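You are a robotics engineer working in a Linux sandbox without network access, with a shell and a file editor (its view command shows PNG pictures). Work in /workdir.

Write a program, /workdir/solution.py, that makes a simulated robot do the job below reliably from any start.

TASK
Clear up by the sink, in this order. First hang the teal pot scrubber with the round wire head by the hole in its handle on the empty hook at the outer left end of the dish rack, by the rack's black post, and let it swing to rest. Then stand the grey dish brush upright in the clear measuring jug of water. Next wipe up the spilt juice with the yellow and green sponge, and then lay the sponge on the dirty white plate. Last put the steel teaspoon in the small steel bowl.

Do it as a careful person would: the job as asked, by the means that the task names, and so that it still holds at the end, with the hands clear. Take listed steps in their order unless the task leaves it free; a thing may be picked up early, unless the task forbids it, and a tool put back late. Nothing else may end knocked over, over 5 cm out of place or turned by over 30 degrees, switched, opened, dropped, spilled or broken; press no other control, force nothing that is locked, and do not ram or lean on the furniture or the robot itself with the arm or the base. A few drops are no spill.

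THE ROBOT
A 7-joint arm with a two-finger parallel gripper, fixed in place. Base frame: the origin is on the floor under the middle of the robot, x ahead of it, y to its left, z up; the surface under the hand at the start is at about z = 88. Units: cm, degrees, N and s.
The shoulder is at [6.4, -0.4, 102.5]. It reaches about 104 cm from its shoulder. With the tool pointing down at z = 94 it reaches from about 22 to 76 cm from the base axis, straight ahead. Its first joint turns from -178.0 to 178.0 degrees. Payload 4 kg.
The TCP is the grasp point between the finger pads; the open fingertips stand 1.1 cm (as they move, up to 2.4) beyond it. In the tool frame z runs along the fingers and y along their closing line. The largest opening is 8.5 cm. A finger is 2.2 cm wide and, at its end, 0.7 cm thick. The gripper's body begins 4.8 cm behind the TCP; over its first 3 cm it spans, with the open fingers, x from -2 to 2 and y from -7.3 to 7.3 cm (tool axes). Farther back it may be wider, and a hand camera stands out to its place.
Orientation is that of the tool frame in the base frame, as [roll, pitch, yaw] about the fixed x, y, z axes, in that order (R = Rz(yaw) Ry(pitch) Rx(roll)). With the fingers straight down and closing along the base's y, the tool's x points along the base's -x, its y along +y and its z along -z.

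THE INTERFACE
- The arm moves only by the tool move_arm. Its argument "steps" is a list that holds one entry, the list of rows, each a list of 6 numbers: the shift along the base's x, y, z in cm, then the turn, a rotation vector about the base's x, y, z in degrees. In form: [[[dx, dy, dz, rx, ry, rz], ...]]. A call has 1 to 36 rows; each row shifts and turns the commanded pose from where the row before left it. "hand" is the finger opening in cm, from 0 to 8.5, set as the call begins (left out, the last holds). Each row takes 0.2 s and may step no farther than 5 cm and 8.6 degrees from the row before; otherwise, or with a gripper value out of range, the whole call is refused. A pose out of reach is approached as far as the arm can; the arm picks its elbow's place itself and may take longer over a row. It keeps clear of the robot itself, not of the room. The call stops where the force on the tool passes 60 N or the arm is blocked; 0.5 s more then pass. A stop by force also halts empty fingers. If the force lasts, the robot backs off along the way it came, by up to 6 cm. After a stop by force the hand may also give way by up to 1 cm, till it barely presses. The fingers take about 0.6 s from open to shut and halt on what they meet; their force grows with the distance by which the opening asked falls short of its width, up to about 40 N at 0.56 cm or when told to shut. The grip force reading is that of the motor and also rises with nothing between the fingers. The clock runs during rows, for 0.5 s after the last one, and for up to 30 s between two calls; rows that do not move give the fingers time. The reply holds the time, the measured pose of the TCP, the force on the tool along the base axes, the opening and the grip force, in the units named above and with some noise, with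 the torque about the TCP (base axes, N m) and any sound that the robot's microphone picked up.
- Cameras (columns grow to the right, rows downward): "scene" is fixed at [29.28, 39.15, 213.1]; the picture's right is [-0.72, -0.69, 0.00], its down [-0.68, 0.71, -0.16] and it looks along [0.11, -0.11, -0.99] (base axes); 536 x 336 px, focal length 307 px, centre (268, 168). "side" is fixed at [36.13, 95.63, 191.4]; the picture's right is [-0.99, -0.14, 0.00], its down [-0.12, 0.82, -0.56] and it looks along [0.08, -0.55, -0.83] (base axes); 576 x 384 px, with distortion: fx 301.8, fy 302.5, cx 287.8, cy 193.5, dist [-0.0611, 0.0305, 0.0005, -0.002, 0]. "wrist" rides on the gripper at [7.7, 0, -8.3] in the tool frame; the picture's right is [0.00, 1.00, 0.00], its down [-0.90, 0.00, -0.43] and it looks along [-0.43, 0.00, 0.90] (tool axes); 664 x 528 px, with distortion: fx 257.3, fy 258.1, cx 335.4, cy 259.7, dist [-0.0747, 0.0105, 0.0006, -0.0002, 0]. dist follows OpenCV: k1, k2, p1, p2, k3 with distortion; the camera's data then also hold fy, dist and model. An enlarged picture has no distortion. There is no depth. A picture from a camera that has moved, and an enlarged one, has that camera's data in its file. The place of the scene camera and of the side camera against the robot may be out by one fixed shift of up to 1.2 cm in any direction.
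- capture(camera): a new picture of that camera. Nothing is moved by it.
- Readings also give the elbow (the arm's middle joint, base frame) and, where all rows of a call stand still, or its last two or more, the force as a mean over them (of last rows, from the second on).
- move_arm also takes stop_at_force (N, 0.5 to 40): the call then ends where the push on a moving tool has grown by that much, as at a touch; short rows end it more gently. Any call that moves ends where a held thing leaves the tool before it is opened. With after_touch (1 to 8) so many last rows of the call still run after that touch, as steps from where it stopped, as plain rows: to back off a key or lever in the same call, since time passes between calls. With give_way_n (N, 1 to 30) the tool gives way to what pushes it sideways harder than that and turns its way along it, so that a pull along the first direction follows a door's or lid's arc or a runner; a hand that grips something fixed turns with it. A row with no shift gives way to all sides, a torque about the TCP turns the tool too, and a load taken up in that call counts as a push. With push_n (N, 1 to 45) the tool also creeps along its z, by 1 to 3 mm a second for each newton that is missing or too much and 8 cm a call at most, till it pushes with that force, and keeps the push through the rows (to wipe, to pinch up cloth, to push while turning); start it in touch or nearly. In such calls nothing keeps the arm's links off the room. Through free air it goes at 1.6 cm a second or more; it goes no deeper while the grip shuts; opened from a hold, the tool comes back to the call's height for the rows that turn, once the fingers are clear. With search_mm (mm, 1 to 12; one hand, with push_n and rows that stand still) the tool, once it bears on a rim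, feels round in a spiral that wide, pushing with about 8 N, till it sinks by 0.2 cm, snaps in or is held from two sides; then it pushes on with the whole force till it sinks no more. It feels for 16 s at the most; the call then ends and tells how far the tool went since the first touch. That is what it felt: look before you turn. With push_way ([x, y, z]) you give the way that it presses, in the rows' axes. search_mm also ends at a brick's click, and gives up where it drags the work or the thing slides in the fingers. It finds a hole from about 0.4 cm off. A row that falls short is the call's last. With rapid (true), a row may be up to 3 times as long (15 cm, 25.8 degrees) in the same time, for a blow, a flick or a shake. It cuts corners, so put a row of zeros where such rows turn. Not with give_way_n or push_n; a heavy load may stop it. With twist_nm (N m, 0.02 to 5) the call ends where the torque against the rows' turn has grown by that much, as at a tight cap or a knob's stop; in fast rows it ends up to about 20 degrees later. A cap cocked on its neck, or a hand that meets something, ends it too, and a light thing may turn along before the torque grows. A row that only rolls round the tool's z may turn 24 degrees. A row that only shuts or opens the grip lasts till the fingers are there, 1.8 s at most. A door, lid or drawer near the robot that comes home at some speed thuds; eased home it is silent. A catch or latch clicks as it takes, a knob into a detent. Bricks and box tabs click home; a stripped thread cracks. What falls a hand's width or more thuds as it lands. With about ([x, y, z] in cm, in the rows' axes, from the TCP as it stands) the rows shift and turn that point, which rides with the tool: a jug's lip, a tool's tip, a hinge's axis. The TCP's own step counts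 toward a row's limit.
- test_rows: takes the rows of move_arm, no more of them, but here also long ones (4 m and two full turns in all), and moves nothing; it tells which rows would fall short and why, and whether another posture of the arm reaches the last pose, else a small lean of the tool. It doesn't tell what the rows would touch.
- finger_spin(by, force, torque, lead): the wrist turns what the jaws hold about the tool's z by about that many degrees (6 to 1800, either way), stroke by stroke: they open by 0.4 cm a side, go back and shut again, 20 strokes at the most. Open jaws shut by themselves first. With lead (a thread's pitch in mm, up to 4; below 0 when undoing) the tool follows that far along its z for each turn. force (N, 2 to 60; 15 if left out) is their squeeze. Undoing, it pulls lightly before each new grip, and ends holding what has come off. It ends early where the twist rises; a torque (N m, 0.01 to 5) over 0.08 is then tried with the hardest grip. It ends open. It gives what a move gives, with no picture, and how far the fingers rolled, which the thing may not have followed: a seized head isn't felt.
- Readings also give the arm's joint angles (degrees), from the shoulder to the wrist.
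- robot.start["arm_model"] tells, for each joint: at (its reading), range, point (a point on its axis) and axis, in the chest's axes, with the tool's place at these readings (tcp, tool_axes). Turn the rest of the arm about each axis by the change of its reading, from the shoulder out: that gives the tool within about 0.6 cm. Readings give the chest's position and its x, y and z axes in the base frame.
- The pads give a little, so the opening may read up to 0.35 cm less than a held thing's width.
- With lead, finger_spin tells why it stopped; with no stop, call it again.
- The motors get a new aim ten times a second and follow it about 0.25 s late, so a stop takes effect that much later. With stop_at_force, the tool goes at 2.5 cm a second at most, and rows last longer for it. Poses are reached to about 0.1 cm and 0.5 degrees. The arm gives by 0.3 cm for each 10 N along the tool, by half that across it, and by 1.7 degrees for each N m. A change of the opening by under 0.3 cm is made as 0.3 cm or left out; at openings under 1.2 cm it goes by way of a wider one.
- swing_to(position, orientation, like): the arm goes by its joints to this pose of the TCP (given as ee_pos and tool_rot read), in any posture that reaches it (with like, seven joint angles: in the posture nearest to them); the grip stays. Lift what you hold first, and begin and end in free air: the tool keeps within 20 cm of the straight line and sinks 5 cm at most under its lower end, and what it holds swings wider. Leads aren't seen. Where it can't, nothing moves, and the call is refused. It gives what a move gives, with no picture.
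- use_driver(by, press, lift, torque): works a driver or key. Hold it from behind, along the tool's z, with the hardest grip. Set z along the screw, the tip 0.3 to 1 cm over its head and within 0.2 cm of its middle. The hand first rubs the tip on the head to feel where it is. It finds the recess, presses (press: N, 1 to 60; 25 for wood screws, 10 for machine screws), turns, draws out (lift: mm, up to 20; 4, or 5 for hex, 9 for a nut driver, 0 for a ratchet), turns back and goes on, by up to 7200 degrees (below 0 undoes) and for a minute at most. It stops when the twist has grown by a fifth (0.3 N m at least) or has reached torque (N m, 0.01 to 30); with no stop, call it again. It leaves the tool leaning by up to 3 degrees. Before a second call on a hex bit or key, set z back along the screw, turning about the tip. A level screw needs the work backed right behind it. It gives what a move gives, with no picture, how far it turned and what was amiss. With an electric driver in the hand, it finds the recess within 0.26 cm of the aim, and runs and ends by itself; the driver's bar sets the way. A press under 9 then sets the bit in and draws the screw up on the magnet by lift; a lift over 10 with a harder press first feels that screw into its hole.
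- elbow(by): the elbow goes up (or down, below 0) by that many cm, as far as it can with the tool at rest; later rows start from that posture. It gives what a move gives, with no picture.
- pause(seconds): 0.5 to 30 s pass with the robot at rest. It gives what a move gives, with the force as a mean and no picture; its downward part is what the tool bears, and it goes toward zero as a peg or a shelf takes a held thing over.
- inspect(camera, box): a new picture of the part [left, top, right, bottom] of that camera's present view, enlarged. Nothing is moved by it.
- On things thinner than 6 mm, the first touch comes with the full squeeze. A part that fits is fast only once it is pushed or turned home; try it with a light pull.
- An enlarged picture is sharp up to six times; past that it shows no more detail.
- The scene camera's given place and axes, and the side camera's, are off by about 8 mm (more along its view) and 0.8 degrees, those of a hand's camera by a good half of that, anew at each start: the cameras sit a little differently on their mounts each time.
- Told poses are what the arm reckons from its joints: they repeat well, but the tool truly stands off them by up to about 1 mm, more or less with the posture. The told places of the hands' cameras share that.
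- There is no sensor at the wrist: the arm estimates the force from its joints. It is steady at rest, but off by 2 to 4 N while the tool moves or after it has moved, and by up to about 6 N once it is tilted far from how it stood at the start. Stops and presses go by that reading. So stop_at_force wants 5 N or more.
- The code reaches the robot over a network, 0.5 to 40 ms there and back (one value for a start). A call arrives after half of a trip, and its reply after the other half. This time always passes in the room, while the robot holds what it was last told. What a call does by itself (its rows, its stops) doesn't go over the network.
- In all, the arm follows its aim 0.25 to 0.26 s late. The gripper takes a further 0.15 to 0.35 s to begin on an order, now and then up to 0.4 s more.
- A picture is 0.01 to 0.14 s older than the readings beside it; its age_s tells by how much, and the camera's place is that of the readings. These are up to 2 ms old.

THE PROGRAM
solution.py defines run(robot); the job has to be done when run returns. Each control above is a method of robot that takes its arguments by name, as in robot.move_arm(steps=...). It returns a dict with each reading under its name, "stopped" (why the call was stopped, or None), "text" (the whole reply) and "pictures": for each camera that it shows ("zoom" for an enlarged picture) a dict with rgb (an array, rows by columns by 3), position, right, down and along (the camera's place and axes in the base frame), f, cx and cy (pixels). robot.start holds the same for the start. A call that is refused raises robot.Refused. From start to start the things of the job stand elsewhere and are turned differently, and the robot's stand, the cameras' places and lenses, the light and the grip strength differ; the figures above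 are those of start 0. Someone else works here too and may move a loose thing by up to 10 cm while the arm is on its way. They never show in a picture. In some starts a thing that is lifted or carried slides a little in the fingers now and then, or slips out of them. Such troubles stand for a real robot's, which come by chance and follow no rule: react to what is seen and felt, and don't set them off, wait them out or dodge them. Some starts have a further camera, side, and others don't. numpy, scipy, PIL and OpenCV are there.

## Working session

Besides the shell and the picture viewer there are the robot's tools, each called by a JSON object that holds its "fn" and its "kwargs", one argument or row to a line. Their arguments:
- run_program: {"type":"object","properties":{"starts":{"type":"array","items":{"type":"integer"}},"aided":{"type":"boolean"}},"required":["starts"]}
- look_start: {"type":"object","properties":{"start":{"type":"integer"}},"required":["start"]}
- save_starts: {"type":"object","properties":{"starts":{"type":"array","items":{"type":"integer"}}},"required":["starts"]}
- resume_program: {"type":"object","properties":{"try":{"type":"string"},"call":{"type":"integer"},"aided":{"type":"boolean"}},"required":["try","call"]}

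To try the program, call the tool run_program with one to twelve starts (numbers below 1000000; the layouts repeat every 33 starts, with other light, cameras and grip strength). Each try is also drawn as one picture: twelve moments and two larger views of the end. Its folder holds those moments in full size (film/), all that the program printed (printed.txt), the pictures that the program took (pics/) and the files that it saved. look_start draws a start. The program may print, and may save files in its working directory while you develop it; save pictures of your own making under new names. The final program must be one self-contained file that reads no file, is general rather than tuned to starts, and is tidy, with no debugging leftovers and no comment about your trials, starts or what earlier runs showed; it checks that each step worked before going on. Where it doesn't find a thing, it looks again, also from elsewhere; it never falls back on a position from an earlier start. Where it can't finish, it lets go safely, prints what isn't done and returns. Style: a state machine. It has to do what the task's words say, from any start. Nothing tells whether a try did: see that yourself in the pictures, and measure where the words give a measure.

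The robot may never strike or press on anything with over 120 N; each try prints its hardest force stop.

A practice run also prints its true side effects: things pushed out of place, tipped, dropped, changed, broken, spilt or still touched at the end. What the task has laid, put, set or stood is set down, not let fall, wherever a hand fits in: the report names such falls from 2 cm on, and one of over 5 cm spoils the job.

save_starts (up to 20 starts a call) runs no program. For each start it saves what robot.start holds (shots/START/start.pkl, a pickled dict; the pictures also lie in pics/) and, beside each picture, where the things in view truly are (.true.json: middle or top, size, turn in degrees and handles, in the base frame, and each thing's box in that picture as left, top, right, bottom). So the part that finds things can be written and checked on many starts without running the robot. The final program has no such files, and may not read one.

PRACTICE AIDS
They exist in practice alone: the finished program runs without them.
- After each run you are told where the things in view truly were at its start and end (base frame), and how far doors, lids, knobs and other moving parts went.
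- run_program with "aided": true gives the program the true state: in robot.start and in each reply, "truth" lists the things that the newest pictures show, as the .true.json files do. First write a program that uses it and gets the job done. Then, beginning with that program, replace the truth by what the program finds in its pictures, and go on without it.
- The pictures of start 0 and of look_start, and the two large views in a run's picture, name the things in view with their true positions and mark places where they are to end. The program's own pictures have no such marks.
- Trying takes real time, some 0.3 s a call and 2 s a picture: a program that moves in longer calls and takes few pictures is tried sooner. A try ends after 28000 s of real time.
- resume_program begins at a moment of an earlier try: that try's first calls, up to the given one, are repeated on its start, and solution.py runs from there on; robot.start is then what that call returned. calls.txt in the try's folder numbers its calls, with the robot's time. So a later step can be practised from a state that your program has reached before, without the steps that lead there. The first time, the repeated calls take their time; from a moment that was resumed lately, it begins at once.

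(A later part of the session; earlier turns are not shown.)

```bash
cd /workdir; cat src/30_things.py; cat src/38_looks.py
```

```text
# ---------------------------------------------------------------- the things and the ways to handle them

@dataclass(frozen=True, eq=False)
class Utensil:
    """A thing to be picked up. Its frame lies on the counter, with x toward its working end."""
    name: str
    balls: np.ndarray
    width: float             # where it is gripped
    widths: tuple            # finger openings at which it is held
    spots: tuple             # places along x to grip it, the best first
    tilts: tuple             # of the fingers toward the working end, the best first
    leans: tuple             # of the fingers to the side
    sides: tuple             # where the hand's camera is: 0 over the working end, 180 over the other
    other_spots: tuple = ()  # places that do for shifting it
    floor: float = 0.2       # the fingertips' gap to the counter
    squeeze: float = 0.0     # the opening asked for when gripping

    @property
    def opening(self):
        return min(self.width + 2.0, WIDE_OPEN)

    def is_held(self, reading):
        return self.widths[0] < reading["grip_width"] < self.widths[1] and reading["finger_force"] > 2

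    def balls_in(self, frame):
        return np.column_stack([carry(frame, self.balls[:, :3]), self.balls[:, 3]])

    def obstacle(self, frame):
        return Balls(self.balls_in(frame))

    def middle(self, spot):
        """The point on the thing's axis at this place along x."""
        return np.array([spot, 0, np.interp(spot, self.balls[:, 0], self.balls[:, 2])])

    def propped(self, slope):
        """The thing's frame, in that in which it lies flat, when it slopes down to its working end by so much."""
        end = self.balls[-1, 0] + self.balls[-1, 3] if slope > 0 else self.balls[0, 0] - self.balls[0, 3]
        return shift(end) @ turn(Y, slope) @ shift(-end)

    def grasps(self, any_hold=False):
        """Tool frames in the thing's frame and their costs; with any_hold, those that only serve to shift it."""
        choices = (self.spots, self.tilts, self.leans, self.sides)
        if any_hold:
            choices = (self.spots + self.other_spots, range(-60, 61, 15), range(-30, 31, 10), (0, 180))
        frames, costs, hand = [], [], hand_balls(self.width + 1)
        for spot, tilt, lean, side in lattice(*choices):
            frame, middle = turn(X, lean) @ turn(Y, -tilt) @ DOWN @ turn(Z, side), self.middle(spot)
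            corners = carry(frame, pad_corners(self.width + 1.5 * (lean != 0)))[:, 2]
            z = self.floor - min(corners.min(), carry(frame, pad_corners(self.width))[:, 2].min())
            x, y = frame[:2, 2] * (middle[2] - z) / frame[2, 2]
            frame = shift(spot - x, -y, z) @ frame
            if (self.floor + self.width * np.sin(np.radians(abs(lean))) < middle[2] + 0.1
                    and np.all(Balls(self.balls).gap(carry(frame, hand[:, :3])) > hand[:, 3] - 0.5)):
                frames.append(frame)
                costs.append(abs(spot - self.spots[0]) / 12 + abs(tilt - self.tilts[0]) / 60 + abs(lean) / 12)
        return np.array(frames), np.array(costs)


@dataclass(frozen=True, eq=False)
class Vessel:
    """A round thing that stands on the counter. Its frame lies on the counter under its middle, x toward any handle."""
    name: str
    radius: float
    height: float
    hollow: bool = False
    spout_to_handle: tuple = ()

    def obstacle(self, frame):
        levels = (COUNTER, COUNTER + self.height)
        parts = [Block(frame, (0, 0), self.radius, *levels, self.hollow)]
        if self.spout_to_handle:
            parts.append(box(frame, self.spout_to_handle, (-1.5, 1.5), levels))
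        return Several(parts)


SCRUBBER = Utensil("pot scrubber", np.vstack([along([(0, 0, 0.4, 1.15), (15, 0, 0.4, 1.2)], 2.2), (19.2, 0, 1.4, 3.5)]),
                   width=2.5, widths=(1.2, 3.2), floor=0.03,
                   spots=(9.3,), tilts=(0, -8, 8), leans=(0,), sides=(180,), other_spots=(5, 1.5, 12, 14.5))
BRUSH = Utensil("dish brush", along([(-11.7, 0, 0.6, 0.9), (-7, 0, 1.3, 1.25), (5, 0, 3, 1), (7.5, 0, 2.1, 2.1),
                                     (10, 0, 2, 2.5)], 2.7),
                width=2.5, widths=(0.9, 3.2),
                spots=(-6.5, -8.5), tilts=(45, 38, 52), leans=(0, -8, 8), sides=(0,), other_spots=(-3, 1, 4.5))
SPONGE = Utensil("sponge", lattice((-2.9, 0, 2.9), (-1.4, 1.4), (1.6,), (1.8,)),
                 width=6.0, widths=(3.0, 6.6), floor=0.9, squeeze=4.0,
                 spots=(0,), tilts=(0, 15, -15, 25, -25, 35, -35, 45, -45), leans=(0, -6, 6), sides=(0, 180))
SPOON = Utensil("teaspoon", np.vstack([along([(-6.5, 0, 0.15, 0.5), (-3.5, 0, 0.35, 0.5), (1.7, 0, 1.3, 0.4)], 1.5),
                                       (5, 0, 0.8, 1.7)]),
                width=0.8, widths=(0.15, 1.6), floor=-0.03,
                spots=(-0.7, 0.5, -1.7), tilts=(0, 15, -15, 30), leans=(0,), sides=(0, 180), other_spots=(-3, 1.7))
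JUG = Vessel("measuring jug", 6.0, 14.5, spout_to_handle=(-8.2, 10))
PLATE = Vessel("plate", 10.0, 2.0)
BEAKER = Vessel("beaker", 4.1, 16.2)
BOWL = Vessel("steel bowl", 7.0, 5.3, hollow=True)

HOOK_WIRE = np.array([(0, 0, 0), (0.9, 0, -0.79), (1.78, 0, -0.79), (2.48, 0, -0.16), (2.48, 0, 3.5)])
HOOK_ON_RACK = shift(14.8, 0.8, 29.3)
HOLE = shift(z=0.4)
ON_EDGE = shift(z=3.15) @ turn(X, 90)


def furniture(rack):
    """The dish rack and what is built round it. Its frame lies on the counter at the free end of its foot."""
    def part(xs, ys, zs):
        return box(rack, xs, ys, COUNTER + np.array(zs))

    return {"wall": part((27.5, 60), (-200, 200), (0, 150)),
            "cupboard": part((-7, 30), (-200, 200), (64, 150)),
            "tall cupboard": part((-200, 30), (-200, -64), (-COUNTER, 150)),
            "shelf": part((-1.5, 24), (-80, -0.6), (34, 64)),
            "foot": part((-1, 24), (-1, 1), (0, 3.0)),
            "post": part((20.8, 24), (-1, 1), (0, 57)),
            "boards": part((19, 30), (5, 46), (0, 36)),
            "bottle and kettle": part((12, 30), (35, 200), (0, 29)),
            "hanging utensils": part((15.8, 24), (-70, -4.5), (13, 34)),
            "tap": part((-6.5, 24), (-39, -33), (0, 34))}


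def worktop(rack):
    """The counter from its front edge to the wall, as far as the sink; by the sink it is less deep."""
    return Several([box(rack, (front, 27.5), (end, 100), (0, COUNTER)) for front, end in ((-45.7, -6.5), (-37, -16.5))])


def on_hook(hook, x, z, pitch, yaw=0.0):
    """The scrubber's frame with its hole at this place from the hook's tip, and its head swung out by pitch."""
    return hook @ shift(x, 0, z) @ turn(Z, yaw) @ turn(Y, 90 + pitch) @ turn(X, 180) @ inverse(HOLE)


def hanging_ways(hook):
    """Scrubber frames that lead its hole over the tip and down the wire, and their costs."""
    choices = lattice((20, 16, 12), (0, -8, 8))
    ways = [[on_hook(hook, -3, 1.1, pitch, yaw), on_hook(hook, -0.33, 0.1, pitch, yaw),
             on_hook(hook, 0.45, -0.39, pitch, yaw), on_hook(hook, 0.9, -0.7, pitch - 4, yaw),
             on_hook(hook, 1.3, -0.8, 8, yaw), on_hook(hook, 1.3, -1.25, 8, yaw)] for pitch, yaw in choices]
    return np.array(ways), (20 - choices[:, 0]) / 15 + np.abs(choices[:, 1]) / 15


def in_jug(jug, side, roll, offset, height, lean):
    """The brush's frame, head down in the jug and leaning to a side."""
    return jug @ turn(Z, side) @ shift(offset, 0, height) @ turn(Y, 90 + lean) @ turn(X, roll) @ shift(-10, 0, -2)


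def standing_ways(jug, bowl):
    """Brush frames from over the jug to leaning on its rim, away from the spout and the bowl, and their costs."""
    choices, ways = lattice(range(-105, 106, 35), range(0, 360, 30), (35, 20, 0)), []
    for side, roll, slant in choices:
        over = in_jug(jug, side, roll, 0, JUG.height + 7, 0)
        ways.append([over @ shift(10, 0, 2) @ turn(Y, -slant) @ shift(-10, 0, -2), over,
                     in_jug(jug, side, roll, 0, 5, 0), in_jug(jug, side, roll, -0.3, 3.0, 21)])
    toward_bowl = np.cos(np.radians(choices[:, 0] - heading(carry(inverse(jug), bowl[:3, 3])) + 30))
    return np.array(ways), np.abs(choices[:, 1] - 180) / 600 + (35 - choices[:, 2]) / 40 + (1 + toward_bowl) / 2


def in_bowl(bowl, side, roll=0.0, offset=3.0, slope=31):
    """The spoon's frame with its tip on the bowl's bottom and its handle over the rim."""
    return bowl @ turn(Z, side) @ shift(offset, 0, 0.8) @ turn(Y, slope) @ shift(-6.3, 0, -0.5) @ turn(X, roll)


def putting_ways(bowl):
    """Spoon frames from over the bowl down into it, and their costs."""
    choices = lattice(range(0, 360, 15), range(-45, 46, 15), (0, 1))
    rests = np.array([in_bowl(bowl, side, roll, 3 - 1.5 * steep, 31 + 8 * steep) for side, roll, steep in choices])
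    ways = np.stack([shift(z=rise) @ rests for rise in (BOWL.height + 2.5, 3, 0)], axis=1)
    return ways, np.abs(choices[:, 1]) / 150 + choices[:, 2] / 5


def leaning(head, level, play, rim, rolls):
    """Frames with a thing's head at a level within some play of the origin, and its handle on a rim (radius, z)."""
    x, y, side, roll = lattice(*[np.linspace(-play, play, 9)] * 2, range(0, 360, 6), rolls).T
    ahead = x * np.cos(np.radians(side)) + y * np.sin(np.radians(side))
    slope = np.degrees(np.arctan2(rim[1] - level, ahead + np.sqrt(np.abs(rim[0] ** 2 - x * x - y * y + ahead ** 2))))
    turns = Rotation.from_euler("ZYX", np.column_stack([side, slope, roll]), degrees=True).as_rotvec(degrees=True)
    return moves(np.column_stack([x, y, np.full_like(x, level), turns])[np.hypot(x, y) <= play]) @ inverse(pose(head))


def resting_frames(utensil):
    """The frames, in that of its vessel, in which a thing may come to rest there."""
    if utensil is BRUSH:
        return leaning((10, 0, 2), 2.8, 3.0, (4.9, JUG.height), range(0, 360, 90))
    if utensil is SPOON:
        return leaning((6.3, 0, 0.6), 0.9, 5.2, (6.7, BOWL.height + 0.3), (0, 180))
    return moves(lattice(range(-4, 5), range(-4, 5), (0.6,), (0,), (0,), range(0, 180, 10)))


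def laying_ways(spots, height=0.0, pitch=15):
    """Frames of a thing lying flat, from over the spots down onto them and turned every way, and their costs."""
    ways = [[shift(*spot[:2], COUNTER + height + rise) @ turn(Z, yaw) for rise in (9, 0)]
            for spot in spots for yaw in range(0, 360, pitch)]
    return np.array(ways), np.zeros(len(ways))


def toppling_ways(sponge):
    """Tool frames that tip a sponge off its edge with shut fingers, their costs and the frames it will lie in."""
    choices = lattice((0, 180), (0, -25, 25), (0, -25, 25), range(0, 360, 90))
    middle = shift(*carry(sponge, SPONGE.middle(0))[:2], COUNTER) @ turn(Z, heading(sponge[:3, 2]))
    ways = [[middle @ turn(Z, side) @ shift(x, 0, z) @ turn(X, lean) @ turn(Y, tilt) @ DOWN @ turn(Z, yaw)
             @ shift(z=-fingertip(0)) for x, z in ((4.5, 14), (4.5, 4.8), (-1.5, 4.8), (-1.5, 14))]
            for side, lean, tilt, yaw in choices]
    rests = [middle @ turn(Z, side) @ shift(-4.8) @ turn(Z, 90) for side in choices[:, 0]]
    return np.array(ways), choices[:, 0] / 360 + np.abs(choices[:, 1:3]).sum(axis=1) / 60, np.array(rests)


def wiping_ways(spill, plate):
    """Sponge frames for strokes to and fro in two lanes that cover the spill's points; nearness to the plate costs."""
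    ways = []
    for yaw in range(0, 360, 15):
        axes = shift(*spill.mean(axis=0)) @ turn(Z, yaw)
        local = carry(inverse(axes), spill)[:, :2]
        middle, half = (local.max(axis=0) + local.min(axis=0)) / 2, np.ptp(local, axis=0) / 2
        lane, stroke = max(half[0] - 3, 0.5), max(half[1] + 0.5, 3)
        ways.append([axes @ shift(*middle) @ shift(x * lane, y * stroke, z)
                     for x, y, z in ((0, 0, 9), (0, 0, 0), (-1, -1, 0), (-1, 1, 0), (1, 1, 0), (1, -1, 0))])
    reach = np.linalg.norm(carry(np.array(ways), SPONGE.balls[:, :3]) - plate[:3, 3], axis=-1).min(axis=(1, 2))
    return np.array(ways), np.maximum(PLATE.radius + 5 - reach, 0) ** 2 / 6


def views(point, distances, holding):
    """Tool frames from which the hand's camera sees a point clear of the fingers, and their costs."""
    choices = lattice(range(0, 360, 45), range(-135, 136, 45), (0, 20, 40), distances)
    choices = choices[(choices[:, 2] > 0) | (choices[:, 0] == 0)]
    aim = turn(X, -24) @ turn(Y, -18) if holding else turn(X, -10)
    frames = [shift(*point) @ turn(Z, azimuth) @ turn(Y, -slant) @ DOWN
              @ turn(Z, 90 + roll + 180 * (slant == 0 == roll)) @ shift(z=-distance) @ aim @ inverse(CAMERA)
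              for azimuth, roll, slant, distance in choices]
    return np.array(frames)[:, None], choices[:, 2] / 50 + np.abs(choices[:, 3] - distances[0]) / 30


# ---------------------------------------------------------------- how the things look

def beside(corners):
    """Points of bare counter on either side of a thing."""
    points = np.insert(along(corners, 1.5), 2, 0, axis=1)
    return (Colour.BARE, points), (Colour.BARE, points * (1, -1, 1))


def lying(look, tail, head, surround):
    """The looks of a thing on the counter: as it should lie, and rolled over about the line from tail to head."""
    over = look.moved(pose(tail) @ turn(unit(np.subtract(head, tail)), 180) @ inverse(pose(tail)))
    return [replace(side, colours=[*side.colours, *beside(surround)], odds=odds)
            for side, odds in ((look, 1), (over, 0.85))]


def spoon_bowl(size, z):
    return circle(size, z, 24) * (2.3, 1.45, 1) + (4.8, 0, 0)


def sponge_face(colour, odds):
    return Look([mirrored(line([(-4.2, 3.15, 3.1), (4.2, 3.15, 3.1)], 0.7)),
                 np.vstack([line([(x, -2.7, 3.1), (x, 2.7, 3.1)], 0.7) for x in (-4.65, 4.65)])],
                [(colour, lattice((-3.9, -1.3, 1.3, 3.9), (-2.4, 0, 2.4), (3.2,)))], odds=odds)


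PADS = Look([mirrored(np.vstack([
    line([(1.06, 4.88, 0.84), (1.06, 4.33, 0.84)], 0.15), line([(0.66, 4.28, 1.09), (-0.78, 4.28, 1.09)], 0.25),
    line([(-1.08, 4.28, 0.8), (-1.08, 4.28, -2.63)], 0.3),
    line([(1.06, 4.98, 0.7), (1.06, 4.98, -2.63), (1.06, 4.45, -2.63), (1.06, 4.45, 0.7)], 0.25)]))], flat=False)
FOOT, POST = line([(0, 0, 1.7, 1.05), (20, 0, 1.7, 1.05)], 0.8), line([(21.9, 0, 5, 0.9), (21.9, 0, 15, 0.9)], 0.8)
RACK = Look([FOOT, POST], [(Colour.BLACK, along([(0, 0, 2), (21, 0, 2)], 1.5)),
                           (Colour.BLACK, along([(21.9, 0, 4), (21.9, 0, 15)], 1))], flat=False)
SINK_BY_RACK = Look(
    [FOOT, line([(-28.2, -53, 0), (-28.2, -18, 0)], 2), line([(-27, -17, 0), (6, -17, 0)], 2)],
    [RACK.colours[0], (Colour.STEEL, lattice(range(-25, 10, 8), range(-50, -19, 10), (0,))),
     (Colour.BARE, along([(-33, -50, 0), (-33, -12, 0), (-15, -12, 0)], 4)),
     (Colour.BARE, lattice(range(-40, -15, 6), range(-4, 10, 6), (0,)))], flat=False)
HOOK = Look([line(np.insert(HOOK_WIRE[part], 3, 0.14, axis=1), step)
             for part, step in (([0, 1], 0.15), ([1, 2, 3], 0.2), ([3, 4], 0.5))], flat=False)
SCRUBBER_LOOK = Look(
    [mirrored(line([(-0.6, 1.1, 0.4), (10, 1.37, 0.4), (13.5, 0.78, 0.4), (16, 0.78, 0.4)], 0.8)),
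     np.vstack([line([(-1.15, -0.7, 0.4), (-1.15, 0.7, 0.4)], 0.3), ring(0.65, 0.6, 0, 12), ring(3.3, 1.2, 19.3, 8)])],
    [(Colour.TEAL, mirrored(along([(1.2, 0.6, 0.6), (10, 0.8, 0.6), (14.5, 0.3, 0.6)], 1.5)))], crowded=0.6)
BRUSH_LOOK = Look(
    [*np.split(line([(-11.3, 0, 0.7, 1.05), (-7, 0, 1.3, 1.2), (-4, 0, 1.75, 1.15), (2, 0, 2.6, 0.85),
                     (6.5, 0, 3.1, 0.85)], 0.9), 2),
     np.vstack([ring(1.05, 0.7, -11.45, 12)[3:9], ring(0.4, 0.9, -11.4, 6), ring(2, 3, 10, 18)[np.r_[-6:6]]])],
    [(Colour.GREY, mirrored(along([(-10, 0.5, 1), (-4, 0.5, 1.8), (7, 0.25, 3)], 1.5)))], crowded=0.55)
SPOON_LOOK = Look(
    [*np.split(mirrored(line([(-6.95, 0, 0.2), (-6.6, 0.42, 0.2), (-4, 0.45, 0.2), (-2, 0.37, 0.66), (0, 0.25, 1.08),
                              (1.7, 0.18, 1.34)], 0.6)), 2), line(spoon_bowl(1, 1.05)[np.r_[-1:24]], np.inf)],
    [(Colour.DISTINCT, along([(-6.3, 0, 0.1), (-4, 0, 0.27), (-2, 0, 0.62), (1.7, 0, 1.3)], 0.7)),
     (Colour.GLINTING, spoon_bowl(0.65, 0.8)[::2])], crowded=0.6)
SPONGE_EDGE = Look(
    [line([(-4.2, 3.15, 2.45), (4.2, 3.15, 2.45)], 0.7),
     np.vstack([line([(-4.2, 3.1, z), (4.2, 3.1, z)], 0.7) for z in (0, 3.2)]
               + [line([(x, 2.9, 0.3), (x, 2.9, 2.9)], 0.4) for x in (-4.65, 4.65)])],
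    [(Colour.YELLOW, lattice((-3.6, 0, 3.6), (3.15,), (0.6, 1.8))), (Colour.GREEN, lattice((-3, 0, 3), (3.15,), (2.8,))),
     (Colour.SPONGY, lattice((-3.6, 0, 3.6), (-2.4, -1), (0.4, 2.8)))], flat=False, tipped=True)
SPOUT_AND_HANDLE = mirrored(np.vstack([line([(-5.6, 2.3, 14.5), (-7.1, 0.2, 14.5)], 0.3),
                                       line([(6.6, 1, 14), (9.2, 1, 13.5)], 0.6)]))
WATER = (Colour.WATER, circle(3.5, 5, 12))
LOOKS = {
    SCRUBBER: lying(SCRUBBER_LOOK, (0, 0, 0.4), (19.3, 0, 1.55), [(-2.5, 0), (-2, 2.5), (14, 2.5)]),
    BRUSH: lying(BRUSH_LOOK, (-11.7, 0, 0.8), (10, 0, 2.2),
                 [(-14, 0), (-12.5, 1.9), (-9, 2.2), (-6, 2.8), (6, 3.2)]),
    SPOON: lying(SPOON_LOOK, (-7, 0, 0.65), (7, 0, 0.65), [(-8, 0), (-7, 1.3), (1, 1.5), (5, 2.6), (8.5, 0)]),
    SPONGE: [sponge_face(Colour.GREEN, 1), sponge_face(Colour.YELLOW, 0.8), SPONGE_EDGE.moved(ON_EDGE)],
    JUG: [Look([ring(5.85, 14.5)], [WATER], odds=0.6),
          Look([ring(5.85, 14.5)[np.r_[-20:20]], SPOUT_AND_HANDLE], [WATER])],
    PLATE: [Look([ring(10, 2)], [(Colour.WHITE, circle(8, 1.5, 16))])],
    BEAKER: [Look([ring(4, 16, count=32)], [(Colour.GREY, circle(2.8, 16, 12))])],
    BOWL: [Look([ring(7.45, 5.3, count=32), ring(6.7, 5.3, count=32)], [(Colour.STEEL, circle(5, 5.3, 16))])]}
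YAWS = {SPONGE: range(0, 360, 10), JUG: [0], PLATE: [0], BEAKER: [0], BOWL: [0]}
ENOUGH = {SCRUBBER: 0.25, BRUSH: 0.25, SPONGE: 0.4, SPOON: 0.18, JUG: 0.42, PLATE: 0.35, BOWL: 0.35}
PLAIN = {SCRUBBER: 0.3, BRUSH: 0.3, SPONGE: 0.45, SPOON: 0.33, JUG: 0.55, PLATE: 0.42, BEAKER: 0.5, BOWL: 0.52}
STILL_THERE = {SCRUBBER: 0.35, BRUSH: 0.2, SPONGE: 0.24, SPOON: 0.12, JUG: 0.25, PLATE: 0.21, BOWL: 0.21}
AT_REST = {BRUSH: 0.2, SPONGE: 0.4, SPOON: 0.28}
IN_HAND = {SCRUBBER: 0.45, BRUSH: 0.2}
MARGINS = {SCRUBBER: (Colour.TEAL, [lattice((-2, -3, -4), (-0.6, 0.6), (0.4,)),
                                    lattice(range(0, 13, 2), (-1.9, 1.9), (0.4,))]),
           BRUSH: (Colour.GREY, [lattice((13.5, 15, 17), (-0.6, 0.6), (3,)), lattice((-13.5, -15), (-0.5, 0.5), (0.5,)),
                                 mirrored(along([(-10, 1.8, 0.9), (6, 1.6, 3)], 2))])}
PLAY = {SCRUBBER: (0.5, 0.08, 0.2, 1, 4, 1), BRUSH: (0.7, 0.1, 0.3, 5, 20, 2)}


def unlike(thing):
    """Those looks of a thing that differ too much to be found by way of one another."""
    return LOOKS[thing] if thing is SPONGE else LOOKS[thing][:1]
```

```bash
cd /workdir; cat src/10_geometry.py src/20_arm.py
```

```text
import itertools
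from dataclasses import dataclass, replace
from enum import Enum, auto
from functools import cached_property

import cv2
import numpy as np
from numpy.lib.stride_tricks import sliding_window_view
from scipy import ndimage, optimize
from scipy.spatial.distance import cdist
from scipy.spatial.transform import Rotation

COUNTER = 88.0
X, Y, Z = np.eye(3)


class Trouble(Exception):
    """A step did not work; the state machine decides how to go on."""


# ---------------------------------------------------------------- geometry

def unit(v):
    v = np.asarray(v, float)
    return v / np.maximum(np.linalg.norm(v, axis=-1, keepdims=True), 1e-9)


def pose(position=(0, 0, 0), axes=np.eye(3)):
    frame = np.eye(4)
    frame[:3, :3], frame[:3, 3] = axes, position
    return frame


def turn(axis, degrees):
    return pose(axes=Rotation.from_rotvec(np.asarray(axis, float) * degrees, degrees=True).as_matrix())


def shift(x=0.0, y=0.0, z=0.0):
    return pose((x, y, z))


def inverse(frame):
    return np.linalg.inv(frame)


def carry(frame, points):
    """The points of a frame (or of a stack of frames) in the outer axes."""
    points = np.asarray(points, float)
    if points.ndim == 1:
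        return frame[..., :3, :3] @ points + frame[..., :3, 3]
    return points @ np.swapaxes(frame[..., :3, :3], -1, -2) + frame[..., None, :3, 3]


def heading(v):
    return float(np.degrees(np.arctan2(v[1], v[0])))


def wrap(degrees):
    return (degrees + 180) % 360 - 180


def between(a, b, share):
    """The frame so far along the straight way from a to b."""
    swing = Rotation.from_matrix(b[:3, :3] @ a[:3, :3].T).as_rotvec()
    return pose(a[:3, 3] + share * (b[:3, 3] - a[:3, 3]),
                Rotation.from_rotvec(share * swing).as_matrix() @ a[:3, :3])


def apart(a, b):
    """Distance (cm) and angle (degrees) between two frames."""
    angle = Rotation.from_matrix(b[:3, :3] @ a[:3, :3].T).magnitude()
    return float(np.linalg.norm(b[:3, 3] - a[:3, 3])), float(np.degrees(angle))


def along(corners, step, weights=1.0):
    """The corners of a polyline, with points between them at most a step apart."""
    corners = np.asarray(corners, float)
    pieces = [np.linspace(a, b, int(np.linalg.norm((b - a) * weights) / step) + 1, endpoint=False)
              for a, b in zip(corners, corners[1:])]
    return np.vstack([*pieces, corners[-1]])


def circle(radius, z=0.0, count=60, x=0.0):
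    angle = np.arange(count) * 2 * np.pi / count
    return np.column_stack([x + radius * np.cos(angle), radius * np.sin(angle), np.full(count, z)])


def lattice(*ranges):
    return np.array(list(itertools.product(*ranges)), float)


def moves(rows):
    """A stack of frames from rows of a shift and a rotation vector."""
    frames = np.tile(np.eye(4), (len(rows), 1, 1))
    frames[:, :3, 3], frames[:, :3, :3] = rows[:, :3], Rotation.from_rotvec(rows[:, 3:], degrees=True).as_matrix()
    return frames


def refine(score, frame, spread, pivot=(0, 0, 0), count=120, rounds=10):
    """The best frame near this one and its score, found by narrowing a cloud of moves about a pivot."""
    random, middle, scatter = np.random.default_rng(0), np.zeros(6), np.diag(spread)
    found, most = frame, -np.inf
    for _ in range(rounds):
        rows = np.vstack([middle, middle + random.normal(size=(count, len(scatter))) @ scatter])
        frames = frame @ pose(pivot) @ moves(rows) @ inverse(pose(pivot))
        scores = score(frames)
        good = np.argsort(-scores)[:12]
        if scores[good[0]] > most:
            found, most = frames[good[0]], float(scores[good[0]])
        middle, scatter = rows[good].mean(axis=0), (rows[good] - middle) / np.sqrt(len(good))
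    return found, most


# ---------------------------------------------------------------- the arm and its surroundings

DOWN = pose(axes=np.diag([1.0, -1.0, -1.0]))
CAMERA = pose((7.7, 0, -8.3), np.column_stack([(0, 1, 0), (-0.9028, 0, -0.4301), (-0.4301, 0, 0.9028)]))
WIDE_OPEN = 8.5
PAD_BALLS = 6
LEVER = np.array([2, 2, 1.5, 1.5, 0.8, 1.0, 0.4])


def fingertip(opening):
    """How far the fingertips stand beyond the TCP at this opening."""
    return min(2.4, np.sqrt(5.715 ** 2 - (opening / 2 - 0.49) ** 2) - 3.2)


def pad_corners(opening):
    return lattice((-1.1, 1.1), (-opening / 2 - 0.7, opening / 2 + 0.7), (fingertip(opening),))


def hand_balls(opening):
    """Balls (x, y, z, radius) in the tool frame that cover the hand; the pads come first."""
    half, tip = opening / 2, fingertip(opening)
    paired = [(0.5, half + 0.4, tip - 0.7, 0.7), (-0.5, half + 0.4, tip - 0.7, 0.7),
              (0, half + 0.6, tip - 2.4, 1.2), (0, half + 1.5, tip - 4.8, 1.7),
              (0, 4.4 + 0.12 * opening, -6.8, 2.0), (5.3, 2.6, -16, 2.6)]
    single = [(0, 0, -7.5, 3.4), (0, 0, -11.5, 4.2), (0, 0, -16, 4.3), (0, 0, -21, 4.3), (0, 0, -26, 5.5),
              (0, 0, -31, 6.5), (8.2, 0, -9.4, 2.2), (5, 0, -9.5, 1.8)]
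    return np.array([(x, side * y, z, r) for x, y, z, r in paired for side in (1, -1)] + single)


class Kinematics:
    """The arm's joints, in radians; every method takes a stack of postures or poses."""

    def __init__(self, start):
        model = start["arm_model"]
        chest = pose(start["chest position"], np.array(start["chest axes"]).T)
        self.zero = np.radians(model["at"])
        self.low, self.high = (np.radians(model["range"]) + np.radians([5, -5])).T
        self.points = carry(chest, model["point"])
        self.axes = unit(np.array(model["axis"]) @ chest[:3, :3].T)
        self.tool = tool_pose(start)
        self.shoulder = self.points[1]
        self.upper, self.fore, self.hand = np.linalg.norm(
            np.diff([*self.points[[1, 3, 5]], self.tool[:3, 3]], axis=0), axis=1)

    def forward(self, postures):
        """The tool's frames, and a point and the axis of each joint."""
        count = len(postures)
        moved = np.tile(np.eye(4), (count, 1, 1))
        points, axes = np.empty((2, count, 7, 3))
        for joint, (point, axis) in enumerate(zip(self.points, self.axes)):
            points[:, joint], axes[:, joint] = carry(moved, point), moved[:, :3, :3] @ axis
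            angle = (postures[:, joint] - self.zero[joint])[:, None, None]
            cross = np.cross(np.eye(3), axis)
            step = np.tile(np.eye(4), (count, 1, 1))
            step[:, :3, :3] += np.sin(angle) * cross + (1 - np.cos(angle)) * (cross @ cross)
            step[:, :3, 3] = point - step[:, :3, :3] @ point
            moved = moved @ step
        return moved @ self.tool, points, axes

    def track(self, frames, postures, rounds=25):
        """The postures near the given ones that reach the frames, and which of them do."""
        for _ in range(rounds):
            tools, points, axes = self.forward(postures)
            swing = Rotation.from_matrix(frames[:, :3, :3] @ np.swapaxes(tools[:, :3, :3], 1, 2)).as_rotvec()
            miss = np.hstack([(frames[:, :3, 3] - tools[:, :3, 3]) / 30, swing])
            reached = np.abs(miss).max(axis=1) < 2e-3
            if reached.all():
                break
            rates = np.concatenate([np.cross(axes, tools[:, None, :3, 3] - points) / 30, axes], axis=2)
            pull = np.linalg.solve(np.swapaxes(rates, 1, 2) @ rates + 1e-3 * np.eye(6), miss[..., None])
            step = (rates @ pull)[..., 0]
            step /= np.maximum(1, np.abs(step).max(axis=1, keepdims=True) / 0.3)
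            postures = np.clip(postures + step, self.low, self.high)
        return postures, reached

    def solve(self, frames, bend):
        """Postures with the elbow up and the wrist bent to the given side (1 or -1)."""
        reach = frames[:, :3, 3] - self.hand * frames[:, :3, 2] - self.shoulder
        span = np.clip(np.linalg.norm(reach, axis=1), 25, self.upper + self.fore - 0.2)
        postures = np.zeros((len(frames), 7))
        postures[:, 0] = np.arctan2(reach[:, 1], reach[:, 0])
        postures[:, 1] = (np.arctan2(np.hypot(reach[:, 0], reach[:, 1]), reach[:, 2])
                          - np.arccos((self.upper ** 2 + span ** 2 - self.fore ** 2) / (2 * self.upper * span)))
        postures[:, 3] = np.arccos((span ** 2 - self.upper ** 2 - self.fore ** 2) / (2 * self.upper * self.fore))

        def angle(axis, a, b):
            return np.arctan2(np.sum(axis * np.cross(a, b), axis=1), np.sum(a * b, axis=1))

        tools, _, axes = self.forward(postures)
        hinge = bend * unit(np.cross(tools[:, :3, 2], frames[:, :3, 2]))
        postures[:, 4] = angle(axes[:, 4], axes[:, 5], hinge)
        postures[:, 5] = angle(hinge, tools[:, :3, 2], frames[:, :3, 2])
        tools, _, axes = self.forward(postures)
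        postures[:, 6] = angle(axes[:, 6], tools[:, :3, 0], frames[:, :3, 0])
        return self.track(frames, np.clip(postures, self.low, self.high))


def beyond(a, b):
    """The distance from a corner, below 0 inside it, given the distances beyond its two faces."""
    return np.sqrt(np.maximum(a, 0) ** 2 + np.maximum(b, 0) ** 2) + np.minimum(np.maximum(a, b), 0)


@dataclass
class Block:
    """An upright prism with rounded corners, or only its wall."""
    frame: np.ndarray
    half: tuple
    radius: float
    bottom: float
    top: float
    hollow: bool = False

    def gap(self, points):
        (cos, sin), x, y = self.frame[:2, 0], points[..., 0] - self.frame[0, 3], points[..., 1] - self.frame[1, 3]
        side = beyond(np.abs(cos * x + sin * y) - self.half[0], np.abs(cos * y - sin * x) - self.half[1]) - self.radius
        if self.hollow:
            side = np.abs(side)
        return beyond(side, np.maximum(self.bottom - points[..., 2], points[..., 2] - self.top))


def box(frame, xs, ys, zs):
    middle = frame @ shift(np.mean(xs), np.mean(ys))
    return Block(middle, (np.ptp(xs) / 2, np.ptp(ys) / 2), 0.0, *zs)


@dataclass
class Balls:
    balls: np.ndarray

    def gap(self, points):
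        gaps = cdist(self.balls[:, :3], points.reshape(-1, 3)) - self.balls[:, 3:]
        return gaps.min(axis=0).reshape(points.shape[:-1])


@dataclass
class Several:
    parts: tuple

    def gap(self, points):
        return np.min([part.gap(points) for part in self.parts], axis=0)


class Planner:
    """Finds postures and paths that keep the arm, and what it holds, off the obstacles."""

    def __init__(self, kinematics):
        self.kinematics = kinematics
        self.obstacles = {"counter": box(pose(), (-300, 300), (-300, 300), (0, COUNTER)),
                          "mast": Block(shift(-3, 18), (0, 0), 3.0, 0, 150),
                          "mast head": Block(shift(0, 17), (5, 5), 2.0, 150, 160)}
        self.random = np.random.default_rng(0)
        self.risk = None

    def clearance(self, postures, opening, load=(), touching=()):
        """The least gap of each posture. Pads and load may come up to what is named in touching."""
        tools, joints, _ = self.kinematics.forward(postures)
        balls = np.vstack([np.reshape(load, (-1, 4)), hand_balls(opening)])
        points = carry(tools, balls[:, :3])
        shoulder, elbow, wrist = joints[:, 1:2], joints[:, 3:4], joints[:, 5:6]
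        share = np.clip(np.sum((points - shoulder) * (elbow - shoulder), axis=2) / self.kinematics.upper ** 2, 0, 1)
        own = np.linalg.norm(points - shoulder - share[..., None] * (elbow - shoulder), axis=2) - 6.5
        column = Block(pose(self.kinematics.points[0]), (0, 0), 6.0, 0, self.kinematics.shoulder[2])
        least = (np.minimum(own, column.gap(points)) - balls[:, 3]).min(axis=1)
        links = [elbow + t * (wrist - elbow) for t in (0, 0.3, 0.55, 0.8)] + [shoulder + 0.7 * (elbow - shoulder)]
        points = np.concatenate([points, *links], axis=1)
        radii = np.r_[balls[:, 3], 7.5, 5.5, 4.8, 5.5, 6.0]
        for name, obstacle in self.obstacles.items():
            first = len(load) + PAD_BALLS if name in touching else 0
            least = np.minimum(least, (obstacle.gap(points[:, first:]) - radii[first:]).min(axis=1))
        return least

    def rate(self, ways, near, opening, load=(), touching=()):
        """The first posture and the cost of each way (a row of tool frames); infinite where it is barred."""
        ways = np.asarray(ways)
        firsts, costs = np.zeros((len(ways), 7)), np.full(len(ways), np.inf)
        for bend in (1, -1):
            first, able = self.kinematics.solve(ways[:, 0], bend)
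            alive = np.flatnonzero(able)
            postures, gap, cost = first[alive], np.inf, 0.25 * np.abs(first[alive] - near).max(axis=1)
            for step in range(ways.shape[1]):
                if not len(alive):
                    break
                onward, able = self.kinematics.track(ways[alive, step], postures, 12)
                cost += np.maximum(np.abs(onward - postures).max(axis=1) - 0.9, 0) + self.strain(onward) / 2
                gap = np.minimum(gap, self.clearance(onward, opening, load, touching))
                able &= gap > -0.4
                alive, postures, gap, cost = alive[able], onward[able], gap[able], cost[able]
            cost = cost + 0.15 * np.maximum(3.5 - gap, 0) ** 2
            better = cost < costs[alive]
            firsts[alive[better]], costs[alive[better]] = first[alive[better]], cost[better]
        return firsts, costs

    def strain(self, postures):
        """A cost for nearness to the joints' ends and for an elbow that is swung aside."""
        slack = np.minimum(postures - self.kinematics.low, self.kinematics.high - postures)
        return np.sum(np.maximum(1 - slack / 0.2, 0) ** 2, axis=1) + 0.3 * postures[:, 2] ** 2

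    def path(self, start, goal, opening, load):
        """Postures from start to goal with as wide a margin as can be found: an empty hand goes high, a load low."""
        ends = np.array([start, goal])
        at_ends = self.clearance(ends, opening, load) - 0.4

        def slack(postures):
            """By how much postures keep the margin, which narrows toward a cramped end."""
            away = np.maximum(np.linalg.norm((postures[:, None] - ends) * LEVER, axis=2) - 0.1, 0)
            needed = np.maximum(at_ends + margin * away, np.minimum(at_ends + 8 * away, 0)).min(axis=1)
            return self.clearance(postures, opening, load) - np.minimum(needed, margin)

        def advance(a, b):
            """The postures from a toward b, as far as they keep the margin, and whether that is all the way."""
            postures = np.linspace(a, b, int(np.abs(b - a).max() / 0.04) + 2)[1:]
            good = slack(postures) >= 0
            return postures[np.logical_and.accumulate(good)], good.all()

        def toll(postures):
            tools = self.kinematics.forward(postures)[0]
            risk = (self.risk(carry(tools, load[:, :3])).mean(axis=1) if len(load)
                    else np.maximum(COUNTER + 25 - tools[:, 2, 3], 0) / 30)
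            return (0.25 + risk) ** 2 + 3 * np.maximum(0.4 - slack(postures), 0) ** 2 + 0.3 * self.strain(postures)

        def routes():
            if np.linalg.norm((goal - start) * LEVER) < 1.1:
                yield ends
            yield self.ease(self.by_hub(ends, toll), toll)
            route = ends if advance(start, goal)[1] else self.grow(ends, self.scatter(ends, count // 2), advance)
            if route is not None:
                route = self.shorten(route, advance)
                yield self.ease(route, toll)
                yield route

        for margin, count in ((3.0, 200), (2.0, 400), (1.0, 800)):
            for found in routes():
                if slack(along(found, 0.04)).min() > -0.15 * margin:
                    return found[1:]
        raise Trouble("no clear path")

    def by_hub(self, ends, toll):
        """The cheapest of some routes with one corner, at which the tool is already turned as at the end."""
        first, last = self.kinematics.forward(ends)[0]
        places = between(first, last, 0.4)[:3, 3] + self.random.normal(0, 10, (80, 3))
        hubs = self.kinematics.track(np.array([pose(place, last[:3, :3]) for place in places]),
                                     np.tile(ends[1], (len(places), 1)), 10)[0]
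        hubs = np.vstack([hubs, ends.mean(axis=0)])
        legs = np.linspace(hubs[:, None], ends, 8, endpoint=False)
        tolls = np.sqrt(toll(legs.reshape(-1, 7))).reshape(legs.shape[:3]).mean(axis=0)
        cheapest = np.argmin(np.sum(tolls * np.linalg.norm(hubs[:, None] - ends, axis=2), axis=1))
        return [ends[0], hubs[cheapest], ends[1]]

    @staticmethod
    def shorten(route, advance):
        """Cuts the corners of a route, to and fro."""
        for _ in range(4):
            rest, route = along(route, 0.15, LEVER)[::-1], []
            while len(rest) > 1:
                route.append(rest[0])
                rest = rest[next(i for i in range(len(rest) - 1, 0, -1) if i == 1 or advance(rest[0], rest[i])[1]):]
            route.append(rest[0])
        return route

    def ease(self, route, toll):
        """Bends a route so that the toll of its postures, weighed by its steps, comes to the least."""
        corners = along(route, 0.9)
        if len(corners) < 3:
            return corners
        mix = along(np.eye(len(corners)), 0.2)

        def total(inner):
            corners[1:-1] = inner.reshape(-1, 7)
            postures = mix @ corners
            tolls = toll((postures[:, None] + 0.01 * np.eye(8, 7)).reshape(-1, 7)).reshape(-1, 8)
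            here, steps = tolls[:, 7:], np.diff(postures, axis=0, prepend=postures[:1], append=postures[-1:])
            weights = np.convolve(np.sum(steps ** 2, axis=1), (1, 1), "valid")[:, None]
            rises = weights * (tolls[:, :7] - here) / 0.01
            rises -= 2 * np.diff(steps * np.convolve(here[:, 0], (1, 1))[:, None], axis=0)
            return np.sum(weights * here), (mix.T @ rises)[1:-1].ravel()

        limits = list(zip(self.kinematics.low, self.kinematics.high)) * (len(corners) - 2)
        found = optimize.minimize(total, corners[1:-1].flatten(), jac=True, bounds=limits, options={"maxfun": 70})
        corners[1:-1] = found.x.reshape(-1, 7)
        return corners

    def scatter(self, ends, count):
        """Random postures: with the tool drawn back from either end, and between such."""
        tools, random = self.kinematics.forward(ends)[0], self.random
        frames = [shift(*random.normal(0, 6, 3)) @ backed(tools[i % 2], *random.uniform(0, 20, 2))
                  @ turn(random.normal(size=3), 15) for i in range(count)]
        near = self.kinematics.track(np.array(frames), np.tile(ends, (count // 2, 1)), 10)[0]
        a, b = near[random.integers(count, size=(2, count))]
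        spread = random.uniform(0.1, 1, (count, 1)) * (0.7, 0.35, 0.15, 0.6, 0.5, 0.5, 0.6)
        mixed = a + random.random((count, 1)) * (b - a) + random.normal(0, spread)
        return random.permutation(np.vstack([near, np.clip(mixed, self.kinematics.low, self.kinematics.high)]))

    @staticmethod
    def grow(ends, aims, advance):
        """Grows a tree of postures from each end toward the aims, and returns a route once they meet."""
        trees = [[[end]] for end in ends]
        for count, aim in enumerate(aims):
            routes = {}
            for side in (count % 2, 1 - count % 2):
                tips = np.array([route[-1] for route in trees[side]])
                route = trees[side][int(np.argmin(np.linalg.norm((tips - aim) * LEVER, axis=1)))]
                postures, whole = advance(route[-1], aim)
                if not len(postures):
                    break
                aim = postures[-1 if whole else len(postures) * 2 // 3]
                routes[side] = route + [aim]
                trees[side].append(routes[side])
            else:
                if whole:
                    return routes[0] + routes[1][-2::-1]
        return None


def backed(frames, distance, rise=0.0):
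    """Tool frames drawn back along the fingers, and raised."""
    return shift(z=rise) @ frames @ shift(z=-distance)


def tool_pose(reading):
    return pose(reading["ee_pos"], Rotation.from_euler("xyz", reading["tool_rot"], degrees=True).as_matrix())


class Arm:
    """Moves the real arm, keeps its latest readings and knows what it holds."""

    def __init__(self, robot):
        self.robot, self.reading = robot, robot.start
        self.kinematics = Kinematics(robot.start)
        self.planner = Planner(self.kinematics)
        self.held, self.in_hand, self.lost_at = None, pose(), None

    @property
    def tool(self):
        return tool_pose(self.reading)

    @property
    def posture(self):
        return np.radians(self.reading["joint angles"])

    @property
    def opening(self):
        return float(np.clip(self.reading["grip_width"], 0, WIDE_OPEN))

    @property
    def load(self):
        return self.held.balls_in(self.in_hand) if self.held else ()

    def note(self, reading):
        """Keeps a reply, and tells whether the move was stopped."""
        self.reading = reading
        if self.held and not self.held.is_held(reading):
            name, self.held = self.held.name, None
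            self.lost_at = shift(*(self.tool @ self.in_hand)[:2, 3], COUNTER)
            raise Trouble(f"the {name} slipped out of the fingers")
        return bool(reading["stopped"])

    def pause(self, seconds):
        self.note(self.robot.pause(seconds=seconds))

    def fingers(self, opening):
        self.note(self.robot.move_arm(steps=[[[0.0] * 6]], hand=float(opening)))

    def glide(self, *frames, step=2.5, **options):
        """Goes on straight lines through the frames, and tells whether it was stopped on the way."""
        rows, last = [], self.tool
        for frame in frames:
            distance, angle = apart(last, frame)
            count = int(max(distance / step, angle / (2 * step))) + 1
            swing = Rotation.from_matrix(frame[:3, :3] @ last[:3, :3].T).as_rotvec(degrees=True)
            rows += [(np.r_[frame[:3, 3] - last[:3, 3], swing] / count).tolist()] * count
            last = frame
        return any(self.note(self.robot.move_arm(steps=[rows[first:first + 36]], **options))
                   for first in range(0, len(rows), 36))

    def go(self, *frames, **options):
        """Glides where nothing is to be touched."""
        if self.glide(*frames, **options):
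            raise Trouble(f"the arm was stopped: {self.reading['stopped']}")
        if apart(self.tool, frames[-1])[0] > 1.0:
            raise Trouble("the arm fell short of its goal")

    def route(self, goal):
        """Postures, at most 45 degrees apart, that lead to this one and clear all known obstacles."""
        corners = [self.posture, *self.planner.path(self.posture, goal, self.opening, self.load)]
        return [posture for a, b in zip(corners, corners[1:])
                for posture in np.linspace(a, b, int(np.abs(b - a).max() / np.radians(45)) + 2)[1:]]

    def swing(self, posture):
        frames = self.kinematics.forward(np.linspace(self.posture, posture, 7)[1:])[0]
        try:
            stopped = self.note(self.robot.swing_to(
                position=frames[-1, :3, 3].tolist(), like=np.degrees(posture).tolist(),
                orientation=Rotation.from_matrix(frames[-1, :3, :3]).as_euler("xyz", degrees=True).tolist()))
        except self.robot.Refused:
            stopped = self.glide(*frames)
        if stopped:
            raise Trouble(f"the arm was stopped: {self.reading['stopped']}")
```

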